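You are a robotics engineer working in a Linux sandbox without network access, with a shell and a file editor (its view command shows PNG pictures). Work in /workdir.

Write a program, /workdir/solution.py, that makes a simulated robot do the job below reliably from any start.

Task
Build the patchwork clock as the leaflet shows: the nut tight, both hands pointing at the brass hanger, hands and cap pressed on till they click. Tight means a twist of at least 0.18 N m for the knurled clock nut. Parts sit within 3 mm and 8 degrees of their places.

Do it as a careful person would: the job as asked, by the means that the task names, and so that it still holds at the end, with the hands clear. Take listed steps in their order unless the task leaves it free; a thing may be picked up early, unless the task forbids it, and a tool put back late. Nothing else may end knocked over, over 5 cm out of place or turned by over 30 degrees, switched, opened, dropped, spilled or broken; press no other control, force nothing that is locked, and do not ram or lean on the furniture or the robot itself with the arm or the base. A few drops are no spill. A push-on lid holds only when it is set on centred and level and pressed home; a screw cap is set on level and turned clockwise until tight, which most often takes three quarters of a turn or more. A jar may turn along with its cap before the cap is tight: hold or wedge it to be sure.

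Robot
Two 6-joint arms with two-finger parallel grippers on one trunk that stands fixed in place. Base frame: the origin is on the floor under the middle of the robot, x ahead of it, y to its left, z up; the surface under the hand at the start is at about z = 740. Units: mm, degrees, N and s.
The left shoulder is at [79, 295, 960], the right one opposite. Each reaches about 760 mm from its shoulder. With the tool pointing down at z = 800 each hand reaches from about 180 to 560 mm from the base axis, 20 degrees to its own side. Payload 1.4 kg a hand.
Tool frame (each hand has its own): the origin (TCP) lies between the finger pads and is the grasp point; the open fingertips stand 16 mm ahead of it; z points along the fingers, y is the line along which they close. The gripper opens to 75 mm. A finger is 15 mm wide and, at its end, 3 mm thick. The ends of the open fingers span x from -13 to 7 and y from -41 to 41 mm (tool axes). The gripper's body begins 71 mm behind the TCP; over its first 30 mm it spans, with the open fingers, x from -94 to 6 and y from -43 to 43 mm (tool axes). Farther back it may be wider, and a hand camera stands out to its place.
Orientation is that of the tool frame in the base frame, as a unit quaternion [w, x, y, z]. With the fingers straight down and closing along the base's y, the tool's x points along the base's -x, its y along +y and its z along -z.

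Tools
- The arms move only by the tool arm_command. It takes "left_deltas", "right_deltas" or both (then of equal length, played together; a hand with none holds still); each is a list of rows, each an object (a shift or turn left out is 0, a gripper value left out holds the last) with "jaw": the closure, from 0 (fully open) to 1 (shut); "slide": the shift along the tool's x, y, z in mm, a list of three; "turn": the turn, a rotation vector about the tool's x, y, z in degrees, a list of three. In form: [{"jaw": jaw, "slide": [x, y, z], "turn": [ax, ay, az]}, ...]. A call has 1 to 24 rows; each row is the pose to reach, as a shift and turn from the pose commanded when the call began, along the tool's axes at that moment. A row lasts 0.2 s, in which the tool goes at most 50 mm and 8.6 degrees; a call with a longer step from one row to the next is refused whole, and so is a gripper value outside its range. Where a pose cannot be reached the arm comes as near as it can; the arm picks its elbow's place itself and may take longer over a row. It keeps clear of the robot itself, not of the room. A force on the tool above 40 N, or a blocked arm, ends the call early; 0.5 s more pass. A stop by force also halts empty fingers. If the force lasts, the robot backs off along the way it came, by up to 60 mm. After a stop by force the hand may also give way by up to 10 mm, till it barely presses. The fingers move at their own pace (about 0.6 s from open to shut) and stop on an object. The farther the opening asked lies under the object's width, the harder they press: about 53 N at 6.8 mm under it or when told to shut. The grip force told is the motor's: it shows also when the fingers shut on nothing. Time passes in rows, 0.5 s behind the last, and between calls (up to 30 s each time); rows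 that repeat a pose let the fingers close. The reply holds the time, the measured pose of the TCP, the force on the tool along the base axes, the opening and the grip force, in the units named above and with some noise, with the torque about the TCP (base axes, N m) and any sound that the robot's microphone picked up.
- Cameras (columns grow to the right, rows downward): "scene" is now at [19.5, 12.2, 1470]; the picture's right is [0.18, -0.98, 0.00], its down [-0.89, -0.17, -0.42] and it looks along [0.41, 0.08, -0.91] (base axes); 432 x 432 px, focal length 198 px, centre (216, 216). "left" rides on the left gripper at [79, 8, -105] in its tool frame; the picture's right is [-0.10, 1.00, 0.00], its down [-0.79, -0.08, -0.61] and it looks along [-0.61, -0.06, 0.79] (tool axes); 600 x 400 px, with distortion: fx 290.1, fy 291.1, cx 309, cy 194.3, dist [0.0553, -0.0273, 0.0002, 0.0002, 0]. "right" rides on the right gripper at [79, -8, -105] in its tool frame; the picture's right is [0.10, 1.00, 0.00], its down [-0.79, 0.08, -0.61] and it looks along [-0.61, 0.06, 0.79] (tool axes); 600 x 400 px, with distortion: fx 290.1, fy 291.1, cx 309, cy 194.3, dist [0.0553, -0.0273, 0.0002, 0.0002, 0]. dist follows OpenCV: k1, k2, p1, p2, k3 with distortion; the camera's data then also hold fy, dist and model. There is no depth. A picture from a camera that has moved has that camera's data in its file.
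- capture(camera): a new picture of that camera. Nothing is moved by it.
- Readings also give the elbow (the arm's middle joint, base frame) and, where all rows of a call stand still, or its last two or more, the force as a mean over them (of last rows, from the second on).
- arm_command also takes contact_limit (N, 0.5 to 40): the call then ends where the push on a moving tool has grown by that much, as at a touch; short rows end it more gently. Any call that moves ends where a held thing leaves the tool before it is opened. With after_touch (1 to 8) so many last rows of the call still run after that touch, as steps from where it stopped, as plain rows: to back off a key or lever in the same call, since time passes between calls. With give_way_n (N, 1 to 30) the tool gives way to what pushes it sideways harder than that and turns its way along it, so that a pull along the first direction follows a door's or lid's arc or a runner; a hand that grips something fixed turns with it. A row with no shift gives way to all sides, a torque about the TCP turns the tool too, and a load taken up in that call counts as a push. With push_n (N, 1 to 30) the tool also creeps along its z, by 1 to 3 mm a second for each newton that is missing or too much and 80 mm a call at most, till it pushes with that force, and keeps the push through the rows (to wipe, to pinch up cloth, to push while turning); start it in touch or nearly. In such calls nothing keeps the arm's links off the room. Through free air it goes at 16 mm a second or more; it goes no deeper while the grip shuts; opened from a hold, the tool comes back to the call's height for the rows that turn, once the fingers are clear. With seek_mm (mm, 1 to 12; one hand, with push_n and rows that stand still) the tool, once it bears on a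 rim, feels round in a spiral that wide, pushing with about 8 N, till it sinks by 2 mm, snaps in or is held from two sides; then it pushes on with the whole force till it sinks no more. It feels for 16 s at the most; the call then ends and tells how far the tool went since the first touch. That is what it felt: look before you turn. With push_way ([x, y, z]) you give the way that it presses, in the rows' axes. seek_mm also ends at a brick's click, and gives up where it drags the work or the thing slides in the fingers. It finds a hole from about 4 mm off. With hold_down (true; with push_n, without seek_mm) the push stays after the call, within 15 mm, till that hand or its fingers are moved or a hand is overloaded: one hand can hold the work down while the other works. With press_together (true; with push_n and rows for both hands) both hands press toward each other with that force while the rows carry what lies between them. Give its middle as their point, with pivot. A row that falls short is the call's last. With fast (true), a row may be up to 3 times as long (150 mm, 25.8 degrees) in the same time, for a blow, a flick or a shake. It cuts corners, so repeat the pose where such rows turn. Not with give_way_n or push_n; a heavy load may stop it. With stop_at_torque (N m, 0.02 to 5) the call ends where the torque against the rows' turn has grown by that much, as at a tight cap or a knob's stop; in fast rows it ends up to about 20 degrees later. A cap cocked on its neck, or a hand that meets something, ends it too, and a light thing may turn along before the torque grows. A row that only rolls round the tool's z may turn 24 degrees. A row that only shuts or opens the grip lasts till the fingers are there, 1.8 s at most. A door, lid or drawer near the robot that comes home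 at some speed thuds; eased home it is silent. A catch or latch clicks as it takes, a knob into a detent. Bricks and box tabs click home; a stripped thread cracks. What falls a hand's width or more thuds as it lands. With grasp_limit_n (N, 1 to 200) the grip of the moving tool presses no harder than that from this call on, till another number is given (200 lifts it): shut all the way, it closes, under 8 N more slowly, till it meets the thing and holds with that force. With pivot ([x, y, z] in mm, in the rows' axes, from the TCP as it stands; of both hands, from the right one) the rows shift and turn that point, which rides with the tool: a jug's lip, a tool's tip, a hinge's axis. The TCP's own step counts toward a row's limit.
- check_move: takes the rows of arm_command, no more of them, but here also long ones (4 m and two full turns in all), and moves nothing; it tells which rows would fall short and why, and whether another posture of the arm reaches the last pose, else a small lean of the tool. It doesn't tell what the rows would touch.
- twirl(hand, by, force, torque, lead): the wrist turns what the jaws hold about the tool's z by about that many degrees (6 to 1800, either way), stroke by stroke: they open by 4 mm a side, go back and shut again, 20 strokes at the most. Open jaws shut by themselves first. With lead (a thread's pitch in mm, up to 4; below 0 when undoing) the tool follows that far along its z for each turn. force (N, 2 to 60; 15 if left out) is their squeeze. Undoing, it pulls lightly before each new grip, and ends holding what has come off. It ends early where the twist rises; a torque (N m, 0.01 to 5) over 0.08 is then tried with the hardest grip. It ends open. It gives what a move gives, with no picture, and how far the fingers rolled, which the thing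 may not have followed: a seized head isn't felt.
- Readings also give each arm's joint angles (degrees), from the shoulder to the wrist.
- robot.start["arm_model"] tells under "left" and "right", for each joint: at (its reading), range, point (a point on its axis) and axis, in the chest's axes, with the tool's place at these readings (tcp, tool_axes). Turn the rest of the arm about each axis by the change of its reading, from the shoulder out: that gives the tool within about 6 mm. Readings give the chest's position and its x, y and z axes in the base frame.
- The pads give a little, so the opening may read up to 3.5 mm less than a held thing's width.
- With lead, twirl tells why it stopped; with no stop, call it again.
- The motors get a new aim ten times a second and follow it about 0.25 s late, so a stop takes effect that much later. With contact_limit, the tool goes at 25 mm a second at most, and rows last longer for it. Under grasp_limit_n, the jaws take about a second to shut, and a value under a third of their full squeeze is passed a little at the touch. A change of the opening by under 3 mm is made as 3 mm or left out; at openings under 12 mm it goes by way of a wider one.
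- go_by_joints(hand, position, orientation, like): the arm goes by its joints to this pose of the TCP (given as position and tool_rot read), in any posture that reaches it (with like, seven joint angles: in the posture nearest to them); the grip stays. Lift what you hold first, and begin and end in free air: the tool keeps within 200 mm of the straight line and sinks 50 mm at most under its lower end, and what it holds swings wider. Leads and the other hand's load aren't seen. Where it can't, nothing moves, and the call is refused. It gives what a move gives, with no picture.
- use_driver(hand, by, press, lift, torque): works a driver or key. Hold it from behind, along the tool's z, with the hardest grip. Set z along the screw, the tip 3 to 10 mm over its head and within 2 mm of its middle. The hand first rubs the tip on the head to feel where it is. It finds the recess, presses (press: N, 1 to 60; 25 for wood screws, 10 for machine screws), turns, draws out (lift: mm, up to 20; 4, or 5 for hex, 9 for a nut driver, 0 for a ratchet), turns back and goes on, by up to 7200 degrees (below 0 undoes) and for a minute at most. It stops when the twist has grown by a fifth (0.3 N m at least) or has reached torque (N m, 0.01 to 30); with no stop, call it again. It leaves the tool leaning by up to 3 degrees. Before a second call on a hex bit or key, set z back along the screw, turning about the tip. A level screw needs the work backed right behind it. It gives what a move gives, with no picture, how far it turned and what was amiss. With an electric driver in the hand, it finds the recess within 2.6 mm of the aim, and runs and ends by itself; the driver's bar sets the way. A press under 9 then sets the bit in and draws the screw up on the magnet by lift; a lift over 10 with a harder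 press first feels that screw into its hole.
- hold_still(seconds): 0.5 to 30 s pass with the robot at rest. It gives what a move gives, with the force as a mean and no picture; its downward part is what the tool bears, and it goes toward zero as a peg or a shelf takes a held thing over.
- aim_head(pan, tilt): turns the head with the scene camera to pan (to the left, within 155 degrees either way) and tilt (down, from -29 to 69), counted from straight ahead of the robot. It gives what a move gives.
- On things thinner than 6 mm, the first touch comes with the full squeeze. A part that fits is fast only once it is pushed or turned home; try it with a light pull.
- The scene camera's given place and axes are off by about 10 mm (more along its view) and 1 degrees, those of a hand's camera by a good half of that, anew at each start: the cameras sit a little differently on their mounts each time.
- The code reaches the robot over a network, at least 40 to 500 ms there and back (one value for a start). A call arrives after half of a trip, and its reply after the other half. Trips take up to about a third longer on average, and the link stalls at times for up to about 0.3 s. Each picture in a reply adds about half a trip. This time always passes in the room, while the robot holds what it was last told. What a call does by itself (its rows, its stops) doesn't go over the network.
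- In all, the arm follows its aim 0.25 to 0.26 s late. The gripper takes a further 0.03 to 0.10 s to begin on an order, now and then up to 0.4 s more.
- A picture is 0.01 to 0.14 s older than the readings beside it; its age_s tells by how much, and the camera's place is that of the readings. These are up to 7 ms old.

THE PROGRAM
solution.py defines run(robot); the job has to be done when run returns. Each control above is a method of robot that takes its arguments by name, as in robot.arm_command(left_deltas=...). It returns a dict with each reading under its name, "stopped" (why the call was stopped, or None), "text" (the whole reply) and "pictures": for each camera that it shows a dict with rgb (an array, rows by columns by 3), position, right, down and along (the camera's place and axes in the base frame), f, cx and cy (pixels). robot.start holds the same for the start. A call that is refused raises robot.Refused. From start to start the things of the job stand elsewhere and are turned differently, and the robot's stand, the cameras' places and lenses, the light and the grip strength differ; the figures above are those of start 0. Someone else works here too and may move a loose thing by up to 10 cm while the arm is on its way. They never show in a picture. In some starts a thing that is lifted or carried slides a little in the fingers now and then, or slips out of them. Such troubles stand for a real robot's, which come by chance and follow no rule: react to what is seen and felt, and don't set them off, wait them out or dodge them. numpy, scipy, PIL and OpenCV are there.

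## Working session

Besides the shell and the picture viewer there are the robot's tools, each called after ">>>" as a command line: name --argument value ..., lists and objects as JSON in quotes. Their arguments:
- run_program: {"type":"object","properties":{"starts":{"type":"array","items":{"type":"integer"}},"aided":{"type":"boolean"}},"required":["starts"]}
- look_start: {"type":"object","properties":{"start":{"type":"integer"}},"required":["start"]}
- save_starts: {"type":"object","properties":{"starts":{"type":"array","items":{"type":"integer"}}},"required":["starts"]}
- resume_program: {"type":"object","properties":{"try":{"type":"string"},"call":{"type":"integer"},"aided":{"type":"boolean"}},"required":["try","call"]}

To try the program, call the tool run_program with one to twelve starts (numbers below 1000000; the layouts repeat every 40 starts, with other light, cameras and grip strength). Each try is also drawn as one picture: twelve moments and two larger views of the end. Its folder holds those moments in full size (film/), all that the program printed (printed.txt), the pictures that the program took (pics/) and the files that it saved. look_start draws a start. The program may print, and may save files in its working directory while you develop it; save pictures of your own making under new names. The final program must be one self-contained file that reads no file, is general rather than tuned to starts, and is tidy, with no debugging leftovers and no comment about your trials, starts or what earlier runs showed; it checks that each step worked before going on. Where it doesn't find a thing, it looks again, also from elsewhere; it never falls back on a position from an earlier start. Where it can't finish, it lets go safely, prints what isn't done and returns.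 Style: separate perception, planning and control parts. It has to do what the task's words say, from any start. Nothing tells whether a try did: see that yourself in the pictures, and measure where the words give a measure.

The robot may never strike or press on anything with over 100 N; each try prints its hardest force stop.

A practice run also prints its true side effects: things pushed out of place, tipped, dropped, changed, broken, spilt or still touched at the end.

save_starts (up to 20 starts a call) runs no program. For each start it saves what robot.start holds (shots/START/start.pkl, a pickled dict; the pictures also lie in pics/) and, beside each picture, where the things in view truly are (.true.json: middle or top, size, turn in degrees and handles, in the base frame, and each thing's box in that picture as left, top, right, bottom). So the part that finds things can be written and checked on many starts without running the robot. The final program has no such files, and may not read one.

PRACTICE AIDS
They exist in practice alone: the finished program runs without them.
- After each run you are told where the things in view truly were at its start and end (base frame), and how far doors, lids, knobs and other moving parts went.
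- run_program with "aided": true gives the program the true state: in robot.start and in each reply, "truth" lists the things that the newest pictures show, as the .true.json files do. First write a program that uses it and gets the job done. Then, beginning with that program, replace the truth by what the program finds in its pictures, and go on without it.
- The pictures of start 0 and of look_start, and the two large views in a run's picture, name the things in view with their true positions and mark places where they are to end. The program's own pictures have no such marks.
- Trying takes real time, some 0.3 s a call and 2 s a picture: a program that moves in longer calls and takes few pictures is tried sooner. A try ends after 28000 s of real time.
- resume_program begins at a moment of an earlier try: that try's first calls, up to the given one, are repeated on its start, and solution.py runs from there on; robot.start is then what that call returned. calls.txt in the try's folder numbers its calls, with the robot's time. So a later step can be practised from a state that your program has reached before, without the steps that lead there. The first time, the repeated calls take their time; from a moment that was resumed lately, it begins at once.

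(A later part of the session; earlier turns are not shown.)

View /workdir/runs/049_start29/film.png

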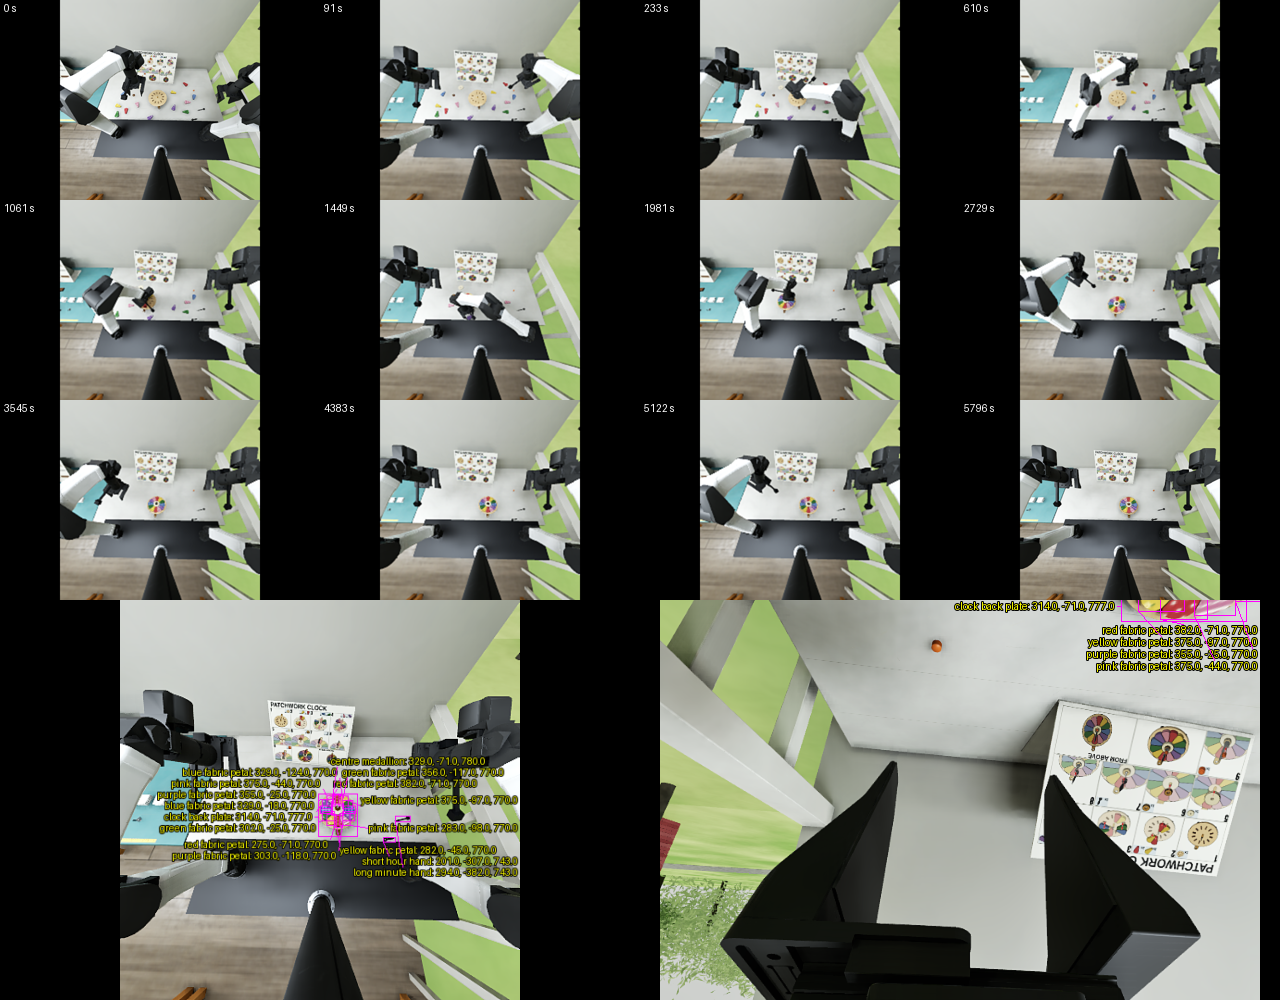

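```bash
cd /workdir && sed -n 316,700p src/c_perception.py
```

```text
def find_plate(view, around, reach, built=()):
    """Looks for the plate within reach of a point: a coloured disc on the bare table, then its turn."""
    cell, hidden = 4.0, view.hidden()
    steps = np.arange(-reach - 120, reach + 121, cell)
    grid = np.stack(np.meshgrid(around[0] + steps, around[1] + steps, [FACE_HEIGHT], indexing="ij"), -1)[:, :, 0]

    def evidence(image, points):
        uv = view.project(points)
        seen = view.inside(uv) & ~view.covered(hidden, uv)
        return (2 * sample(image, uv.reshape(-1, uv.shape[-2], 2)).reshape(seen.shape) - 1) * seen

    radius = np.hypot(*np.meshgrid(*[np.arange(-120, 121, cell)] * 2))
    pattern = ((radius > 35) & (radius < 90)) - 1.3 * ((radius > 101) & (radius < 120))
    scores = cv2.matchTemplate(evidence(ramp(view.hsv[..., 1], 0.14, 0.08), grid).astype(np.float32),
                               pattern.astype(np.float32), cv2.TM_CCORR) / abs(pattern).sum()
    marks = [("brass", np.array([[x, y, -2] for x in (103, 110, 117) for y in (-7, 7)]))]
    for rib, seat in zip(RIBS, PETAL_SEATS):
        seated = [kind.colour for kind, place in built if place is seat]
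        marks.append((seated[0], seat([[0, 0, 11], [15, 0, 11]])) if seated
                     else ("dark", seat([[-1, 0, 4], [9, 0, 4]])))
    like = {colour: cv2.GaussianBlur(view.likeness(colour), (0, 0), 1.5) for colour, _ in marks}
    shifts = np.array([[x, y, 0] for x in range(-9, 10, 3) for y in range(-9, 10, 3)])
    turns = np.array([rot_z(yaw) for yaw in range(0, 360, 3)])
    best = None
    for _ in range(3):
        row, column = np.unravel_index(scores.argmax(), scores.shape)
        if scores[row, column] < 0.25:
            break
        scores[max(row - 15, 0):row + 15, max(column - 15, 0):column + 15] = -1
        middles = grid[row + 30, column + 30] + shifts
        votes = sum(evidence(like[colour], middles[:, None, None] + points @ turns.transpose(0, 2, 1)).sum(2)
                    for colour, points in marks)
        shift, turn = np.unravel_index(votes.argmax(), votes.shape)
        fit = fit_plate(view, Pose(middles[shift], turns[turn]), [20, 20, 20, 5, 5, 5], built, (), (8, 5, 3, 2))
        if fit.agreement > 0.55 and fit.visible > 0.3 and (best is None or fit.points > best.points):
            best = fit
    return best


def hanger_votes(view, plate):
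    """For each of the twelve hours of a plate's pose, how much brass shows beyond the rim."""
    points = np.array([[x, y, -2] for x in (104, 109, 114, 119) for y in (-7, 7)])
    uv = view.project(plate(np.array([points @ seat.R.T for seat in PETAL_SEATS])))
    seen = view.inside(uv) & ~view.covered(view.hidden([plate(PLATE_DISC)]), uv)
    return ((2 * sample(view.likeness("brass"), uv) - 1) * seen).mean(1)


def nearest_hour(plate, yaw):
    """A plate's pose, turned by whole hours to point as nearly as it can in a given direction."""
    return plate @ level_pose([0, 0, 0], 30 * round(wrap(yaw - plate.yaw) / 30))


def plate_in_views(views, expected, built):
    """The plate near its expected pose, turned as the hanger shows or else as expected; None if it is not there."""
    fits = [(view, fit) for view in views for fit in [find_plate(view, expected.p, 130, built)] if fit]
    if not fits:
        return None
    plate = nearest_hour(max(fits, key=lambda sighting: sighting[1].points)[1].pose, expected.yaw)
    votes = sum(hanger_votes(view, nearest_hour(fit.pose, plate.yaw)) for view, fit in fits) + 0.5 * np.eye(12)[0]
    return plate @ Pose(R=PETAL_SEATS[votes.argmax()].R)


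def fit_fingers(views, nominal):
    """The camera's pose on the tool, from where the two fingers show in its pictures."""
    a, b = FINGER_EDGES[:-1], FINGER_EDGES[1:]
    counts = np.array([5, 5, 16, 4, 4, 8, 5, 8])
    points = np.vstack([np.linspace(p, q, 2 * n + 1)[1::2] for p, q, n in zip(a, b, counts)])
    along = np.repeat(b - a, counts, axis=0)
    blacks = [view.likeness("black") for view in views]

    def outline(view, mount):
        to_camera = mount.inverse()
        uv, ahead = (np.vstack([view.lens(to_camera(f)) for f in finger_points(p, view.opening)])
                     for p in (points, points + 0.01 * along))
        tangent = (ahead - uv) / np.linalg.norm(ahead - uv, axis=1, keepdims=True)
        return uv, np.c_[tangent[:, 1], -tangent[:, 0]] * np.repeat([1, -1], len(points))[:, None]

    def contrast(mount):
        total = 0.0
        for view, black in zip(views, soft):
            uv, normals = outline(view, mount)
            total += (sample(black, (uv - 3 * normals)[None]) - sample(black, (uv + 3 * normals)[None])).sum()
        return total

    soft = [cv2.GaussianBlur(black, (0, 0), 2.5) for black in blacks]
    grid = np.arange(-15, 16, 3.0)
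    mount = max((nominal.shifted([x, y, z]) for x in grid for y in grid for z in grid), key=contrast)
    spread = np.array([6, 6, 6, 0.5, 0.5, 0.5])
    for reach in (7, 3, 2):
        matches = []
        for view, black in zip(views, blacks):
            uv, normals = outline(view, mount)
            shift, clear = find_edges(view, black, uv, normals, reach)
            matches.append((uv + normals * shift[:, None], normals * clear[:, None]))

        def misfit(x):
            trial = nominal.nudged(x[:6])
            errors = [((outline(view, trial)[0] - edges) * normals).sum(1) + x[6] * normals.any(1)
                      for view, (edges, normals) in zip(views, matches)]
            return np.r_[np.concatenate(errors), 0.5 * x[:6] / spread, x[6]]
        found = least_squares(misfit, np.r_[nominal.step_to(mount), 0], loss="cauchy", f_scale=reach / 5)
        mount = nominal.nudged(found.x[:6])
    return mount


def blobs(mask, least):
    """The pixels (column, row) of each connected patch of at least so many."""
    count, labels, stats, _ = cv2.connectedComponentsWithStats(mask.astype(np.uint8))
    for label in range(1, count):
        left, top, width, height, area = stats[label]
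        if area >= least:
            yield np.argwhere(labels[top:top + height, left:left + width] == label)[:, ::-1] + [left, top]


def patch_pose(view, kind, pixels, height):
    """The level pose in which a part lying at this height best explains a patch of pixels."""
    spots = view.on_plane(pixels, height + (1.5 if kind.colour == "black" else kind.height / 2))[:, :2]
    middle = spots.mean(0)
    if kind.is_round:
        return [level_pose([*middle, height], 0)]
    axis = np.linalg.eigh(np.cov((spots - middle).T))[1][:, 1]
    if kind.is_petal:
        return [level_pose([*(middle - 3.8 * rot_z(yaw)[:2, 0]), height], yaw)
                for yaw in bearing(axis) + np.array([0, 180, 30, 210, -30, 150])]
    poses = []
    for way in (axis, -axis):
        end = ((spots - middle) @ way).min()
        poses.append(level_pose([*(middle + way * (end + 10)), height], bearing(way)))
    return poses


class Patch:
    """Connected pixels of one colour, cut out of a picture together with their surroundings."""

    BORDER = 40

    def __init__(self, view, pixels, hidden):
        self.view, self.middle, self.area = view, pixels.mean(0), len(pixels)
        self.corner = np.maximum(pixels.min(0) - self.BORDER, 0)
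        (left, top), (right, bottom) = self.corner, pixels.max(0) + self.BORDER
        self.open = ~hidden[top:bottom, left:right]
        self.mask = np.zeros_like(self.open)
        self.mask[pixels[:, 1] - top, pixels[:, 0] - left] = True

    def overlap(self, solids):
        """Intersection over union of the patch and the outline of some solids."""
        model = fill_hulls([self.view.project(solid) - self.corner for solid in solids], self.mask.shape) > 0
        model &= self.open
        return np.count_nonzero(model & self.mask) / np.count_nonzero(model | self.mask)

    def share_of(self, kind, spot):
        """The patch's size over that of a part lying level at a spot."""
        return self.area / max(self.view.mask(kind.at(Pose(spot - UP * kind.height / 2))).sum(), 1)


def colour_mask(view, kind, hidden):
    """The open pixels of a part's colour, with the white stripes and dots of a petal's pattern filled in."""
    mask = ((view.likeness(kind.colour) > 0.5) & ~hidden).astype(np.uint8)
    width = int(np.clip(7 * view.fx / (view.camera.p[2] - TABLE_HEIGHT), 5, 17)) | 1 if kind.is_petal else 1
    return (cv2.morphologyEx(mask, cv2.MORPH_CLOSE, np.ones((width, width))) > 0) & ~hidden


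def find_tape(views):
    """The pose, with y along it and x away from the robot, of a long yellow strip on the table; None if none shows."""
    strips = []
    for view in views:
        for pixels in blobs(colour_mask(view, PETALS[PETAL_COLOURS.index("yellow")], view.hidden()), 100):
            spots = view.on_plane(pixels, TABLE_HEIGHT)[:, :2]
            spots = spots[np.linalg.norm(spots - view.camera.p[:2], axis=1) < 300]
            if len(spots) > 100:
                width, length = np.sqrt(12 * abs(np.linalg.eigvalsh(np.cov(spots.T))))
                strips += [spots] if width < 24 and length > 100 else []
    if not strips:
        return None
    *along, x, y = cv2.fitLine(np.vstack(strips).astype(np.float32), cv2.DIST_HUBER, 0, 0.01, 0.01).ravel()
    return level_pose([x, y, TABLE_HEIGHT], bearing(along) % 180 - 90)


def find_parts(view, kind, height, wanted, behind=()):
    """Every fit of this kind of part lying level at the given height, at places that wanted(point) accepts."""
    hidden = view.hidden(behind)
    if kind is MEDALLION:
        candidates = (view.hsv[..., 2] < 0.75 * cv2.blur(view.hsv[..., 2], (15, 15))) & ~hidden
    else:
        candidates = colour_mask(view, kind, hidden)
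    features_at = part_features(view, kind, hidden)
    fits = []
    for pixels in blobs(candidates, 4 if kind is MEDALLION else 12):
        spot = view.on_plane(pixels.mean(0), height + kind.height)[0]
        if not wanted(spot):
            continue
        if kind is MEDALLION:
            start = level_pose(spot - UP * kind.height, 0)
            hole = view.mask([start(cylinder(kind.hole, kind.height, kind.height))]).sum()
            if not 0.25 * hole < len(pixels) < 2.0 * hole:
                continue
        else:
            patch = Patch(view, pixels, hidden)
            if not 0.3 < patch.share_of(kind, spot) < 2.5:
                continue
            start = max(patch_pose(view, kind, pixels, height), key=lambda pose: patch.overlap(kind.at(pose)))
        spread = [10, 10, kind.depth_spread, 0.3, 0.3, 0.1 if kind.is_round else 30]
        fit = fit_outlines(view, features_at, start, spread, (8, 4, 2, 2) if kind.is_petal else (5, 3, 2))
        if kind is not MEDALLION and patch.overlap(kind.at(fit.pose)) < 0.5:
            continue
        if fit.agreement > (0.7 if kind is MEDALLION else 0.45) and fit.visible > 0.45 and abs(fit.pose.p[2] - height) < 8:
            fits.append(fit)
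    return fits


def crossing(patches):
    """The point nearest to the rays through some patches, and by how far it misses the farthest."""
    rays = [patch.view.rays(patch.middle)[0] for patch in patches]
    across = np.array([np.eye(3) - np.outer(ray, ray) / (ray @ ray) for ray in rays])
    origins = np.array([patch.view.camera.p for patch in patches])
    point = np.linalg.solve(across.sum(0) + 1e-6 * np.eye(3), np.einsum("nij,nj->i", across, origins))
    return point, np.linalg.norm(np.einsum("nij,nj->ni", across, point - origins), axis=1).max()


def fit_patches(kind, patches, point):
    """The pose, at any tilt, in which a part near a point best explains its patches, and how well it does."""
    def score(pose):
        solids = kind.at(pose)
        sunk = max(TABLE_HEIGHT - 2 - min(solid[:, 2].min() for solid in solids), 0)
        return np.mean([patch.overlap(solids) for patch in patches]) - 0.01 * sunk - 0.0003 * pose.tilt

    def improved(pose):
        for size in (4.0, 2.0, 1.0, 0.5):
            steps = np.vstack([np.eye(6), -np.eye(6)]) * [size, size, size, 3 * size, 3 * size, 3 * size]
            for _ in range(10):
                trial = max([pose] + [pose.nudged(step) for step in steps], key=score)
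                if trial is pose:
                    break
                pose = trial
        return pose

    tilts = [np.eye(3)] + [from_rotvec(tilt * rot_z(way)[:, 0]) for tilt in (20, 40, 60, 85) for way in range(0, 360, 45)]
    turns = [tilt @ rot_z(yaw) for tilt in tilts for yaw in range(0, 360, 360 if kind.is_round else 20)]
    starts = sorted((Pose(point - R @ kind.middle, R) for R in turns), key=score)
    views = [patch.view for patch in patches]
    fits = [fit_in_views(views, kind, improved(start)) for start in starts[-8:]]
    return max((((agreement + score(pose)) / 2, pose) for agreement, pose in fits), key=lambda fit: fit[0])


def fit_in_views(views, kind, pose):
    """Refines a pose by the part's outlines in several pictures; also gives how well they agree with it."""
    camera_noise = np.diag(np.square([1.5, 1.5, 1.5, 1, 1, 1]))
    for spread in ([5, 5, 5, 12, 12, 12], [3, 3, 3, 6, 6, 6]):
        fits = [fit_part(view, kind, pose, spread, (), (6, 4, 2)) for view in views]
        fits = [fit for fit in fits if fit.visible > 0.5]
        weights = [fit.agreement ** 4 * np.linalg.inv(np.linalg.inv(fit.information + 1e-4 * np.eye(6)) + camera_noise)
                   for fit in fits]
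        pull = sum((weight @ pose.step_to(fit.pose) for weight, fit in zip(weights, fits)), np.zeros(6))
        pose = pose.nudged(np.linalg.solve(sum(weights) + 0.002 * np.eye(6), pull))
    return sum(fit.agreement for fit in fits) / (len(fits) + 0.3), pose


def shows_slot(view, kind, pose):
    """From 1 to -1: whether the picture shows the dark slot in the underside of a petal, where it should."""
    facing = pose.R[:, 2] @ unit(pose.p - view.camera.p)
    uv = view.project(pose([[[x, y, 0] for x in range(-3, 12, 2)] for y in np.arange(-8, 8.1, 1)]))
    if not kind.is_petal or facing < 0.3 or not view.inside(uv).all() or view.covered(view.hidden(), uv).any():
        return 0.0
    across = np.percentile(sample(view.hsv[..., 2], uv), 70, axis=1)
    return float(2 * ramp(1 - across[4:-4].min() / min(across[:4].max(), across[-4:].max()), 0.33, 0.2) - 1)


def right_side_up(views, kind, pose, likely_up):
    """A pose or its overturned twin: as a petal's slot tells, or else the one that is nearer to what is likely."""
    twin = kind.overturned(pose)
    votes = sum(shows_slot(view, kind, pose) - shows_slot(view, kind, twin) for view in views)
    return pose if votes + 0.5 * pose.R[:, 2] @ likely_up > 0 else twin


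def find_strays(views, kind, known, plate):
    """Poses, the likeliest first, of parts that lie anyhow, from pictures of one place taken from several sides.

    known: the solids of things that look alike but are accounted for.
    """
    patches = []
    for view in views:
        hidden = view.hidden(known)
        patches.append([Patch(view, pixels, hidden) for pixels in blobs(colour_mask(view, kind, hidden), 12)])
    found, tried = [], []
    for these, those in itertools.combinations(patches, 2):
        for pair in itertools.product(these, those):
            point, miss = crossing(pair)
            on_plate = flat_distance(point, plate.p) < PLATE_RADIUS + kind.radius
            if (miss > 6 or not -8 < point[2] - TABLE_HEIGHT < (85 if on_plate else kind.height + 14)
                    or any(np.linalg.norm(point - other) < 12 for other in tried)
                    or not all(0.25 < patch.share_of(kind, point) < 2.2 for patch in pair)):
                continue
            tried.append(point)
            nearest = [min(some, key=lambda p: np.linalg.norm(p.view.project(point) - p.middle))
                       for some in patches if some]
            found.append(fit_patches(kind, [p for p in nearest if p in pair or crossing([*pair, p])[1] < 9], point))
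    poses = []
    for score, pose in sorted(found, key=lambda f: -f[0]):
        if score > 0.55 and all(np.linalg.norm(pose(kind.middle) - other(kind.middle)) > 12 for other in poses):
            poses.append(pose)
    return poses


class Sighting:
    """The fits of one kind of part at one place on the table, from several pictures."""

    def __init__(self, kind):
        self.kind, self.weights, self.poses, self.slants = kind, [], [], []

    def add(self, view, fit):
        sight = fit.pose.p - view.camera.p
        self.weights.append((fit.agreement * fit.visible) ** 2 * 300 / np.linalg.norm(sight))
        self.slants.append(sight[:2] / -sight[2])
        self.poses.append(Pose(view.camera.p + sight * (TABLE_HEIGHT - view.camera.p[2]) / sight[2], fit.pose.R))

    @property
    def pose(self):
        best = self.poses[np.argmax(self.weights)]
        return level_pose(best.p, best.yaw)

    @property
    def is_sure(self):
        """Whether it showed well from different sides, and lies at the table's height by its parallax."""
        slants = self.slants - np.mean(self.slants, axis=0)
        parallax, drift = np.square(slants).sum(), (slants * [pose.p[:2] for pose in self.poses]).sum()
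        return sum(self.weights) > 0.5 and parallax > 0.01 and abs(drift) < 10 * parallax


def gather_sightings(views, kinds, plate, behind):
    """The parts that the pictures show on the table, the surest first; behind(kind): solids that may hide them."""
    sightings = []
    for view, kind in itertools.product(views, kinds):
        def wanted(point):
            return (np.linalg.norm(point - view.camera.p) < 620 and point[0] < 850 and abs(point[1]) < 720
                    and flat_distance(point, plate.p) > PLATE_RADIUS - 10)

        for fit in find_parts(view, kind, TABLE_HEIGHT, wanted, behind(kind)):
            same = [seen for seen in sightings if seen.kind is kind and flat_distance(seen.pose.p, fit.pose.p) < 18]
            if not same:
                same = [Sighting(kind)]
                sightings += same
            same[0].add(view, fit)
    return sorted(sightings, key=lambda seen: (not seen.is_sure, -sum(seen.weights)))


def calibrate(arms, sightings):
    """Each arm's kinematics and the plate's pose, from (arm, view, fit) sightings of the level plate.

    Also gives the sightings that agree with these; the others date from before or after the plate was moved.
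    """
    def terms_of(arm, view, fit):
        lever = np.eye(6)
        lever[:3, 3:] = np.radians(np.cross(np.eye(3), fit.pose.p - view.camera.p).T)
        arm_noise = np.diag(np.square([0.6, 0.6, 0.6, 0.12, 0.12, 0.12]))
        noise = np.linalg.inv(fit.information + 1e-3 * np.eye(6)) * 4 + lever @ arm_noise @ lever.T
        return arm, view.reading, view.tool.inverse() @ fit.pose, np.linalg.inv(np.linalg.cholesky(noise))

    def models(x):
        return [Kinematics(arm.side, Kinematics.USUAL_OFFSETS + Kinematics.OFFSET_SPREADS * deviations)
                for arm, deviations in zip(arms, x[3:].reshape(-1, 6))]

    def misses(x, terms):
        level, kin = level_pose([x[0], x[1], FACE_HEIGHT], x[2]), dict(zip(arms, models(x)))
        return [level.step_to(kin[arm].forward(reading + kin[arm].offsets) @ seen) for arm, reading, seen, _ in terms]

    def misfit(x):
        return np.concatenate([term[3] @ miss for term, miss in zip(terms, misses(x, terms))] + [x[3:]])

    x = np.zeros(3 + 6 * len(arms))
    while sightings:
        terms = [terms_of(*sighting) for sighting in sightings]
        x[:3] = np.r_[np.median([fit.pose.p[:2] for _, _, fit in sightings], axis=0), sightings[0][2].pose.yaw]
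        x = least_squares(misfit, x, loss="soft_l1", f_scale=2).x
        off = np.linalg.norm(np.array(misses(x, terms))[:, :2], axis=1)
        if off.max() < 7:
            break
        sightings = [sighting for sighting, miss in zip(sightings, off) if miss < max(7, 0.8 * off.max())]
    return models(x), level_pose([x[0], x[1], FACE_HEIGHT], x[2]), sightings
```

```bash
cd /workdir && ls runs/049_start29 runs/049_start29/pics | head -80 && cat runs/049_start29/printed.txt | tail -40
```

```text
runs/049_start29:
calls.txt
film
film.png
pics
printed.txt
solution.py

runs/049_start29/pics:
000_left.json
000_left.png
000_right.json
000_right.png
000_scene.json
000_scene.png
008_left.json
008_left.png
010_left.json
010_left.png
013_left.json
013_left.png
015_left.json
015_left.png
018_left.json
018_left.png
020_left.json
020_left.png
023_left.json
023_left.png
025_left.json
025_left.png
028_left.json
028_left.png
031_left.json
031_left.png
037_right.json
037_right.png
039_right.json
039_right.png
042_right.json
042_right.png
044_right.json
044_right.png
047_right.json
047_right.png
049_right.json
049_right.png
052_right.json
052_right.png
054_right.json
054_right.png
057_right.json
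057_right.png
060_right.json
060_right.png
064_right.json
064_right.png
068_right.json
068_right.png
071_right.json
071_right.png
073_right.json
073_right.png
076_right.json
076_right.png
078_right.json
078_right.png
083_left.json
083_left.png
086_left.json
086_left.png
088_left.json
088_left.png
091_left.json
091_left.png
094_left.json
094_left.png
097_left.json
097_left.png
1010_left.json
the hour hand is nowhere to be seen; trying again
the hour hand is nowhere to be seen; trying again
the hour hand is nowhere to be seen; trying again
the hour hand is nowhere to be seen; trying again
the hour hand is nowhere to be seen; trying again
the plate is not where it was; trying again
the hour hand is nowhere to be seen; trying again
the hour hand is nowhere to be seen; trying again
the hour hand is nowhere to be seen; trying again
the hour hand is nowhere to be seen; trying again
stopping: there is no headway with the hour hand
not done: fitting the hour hand, fitting the minute hand, fitting the cap
```

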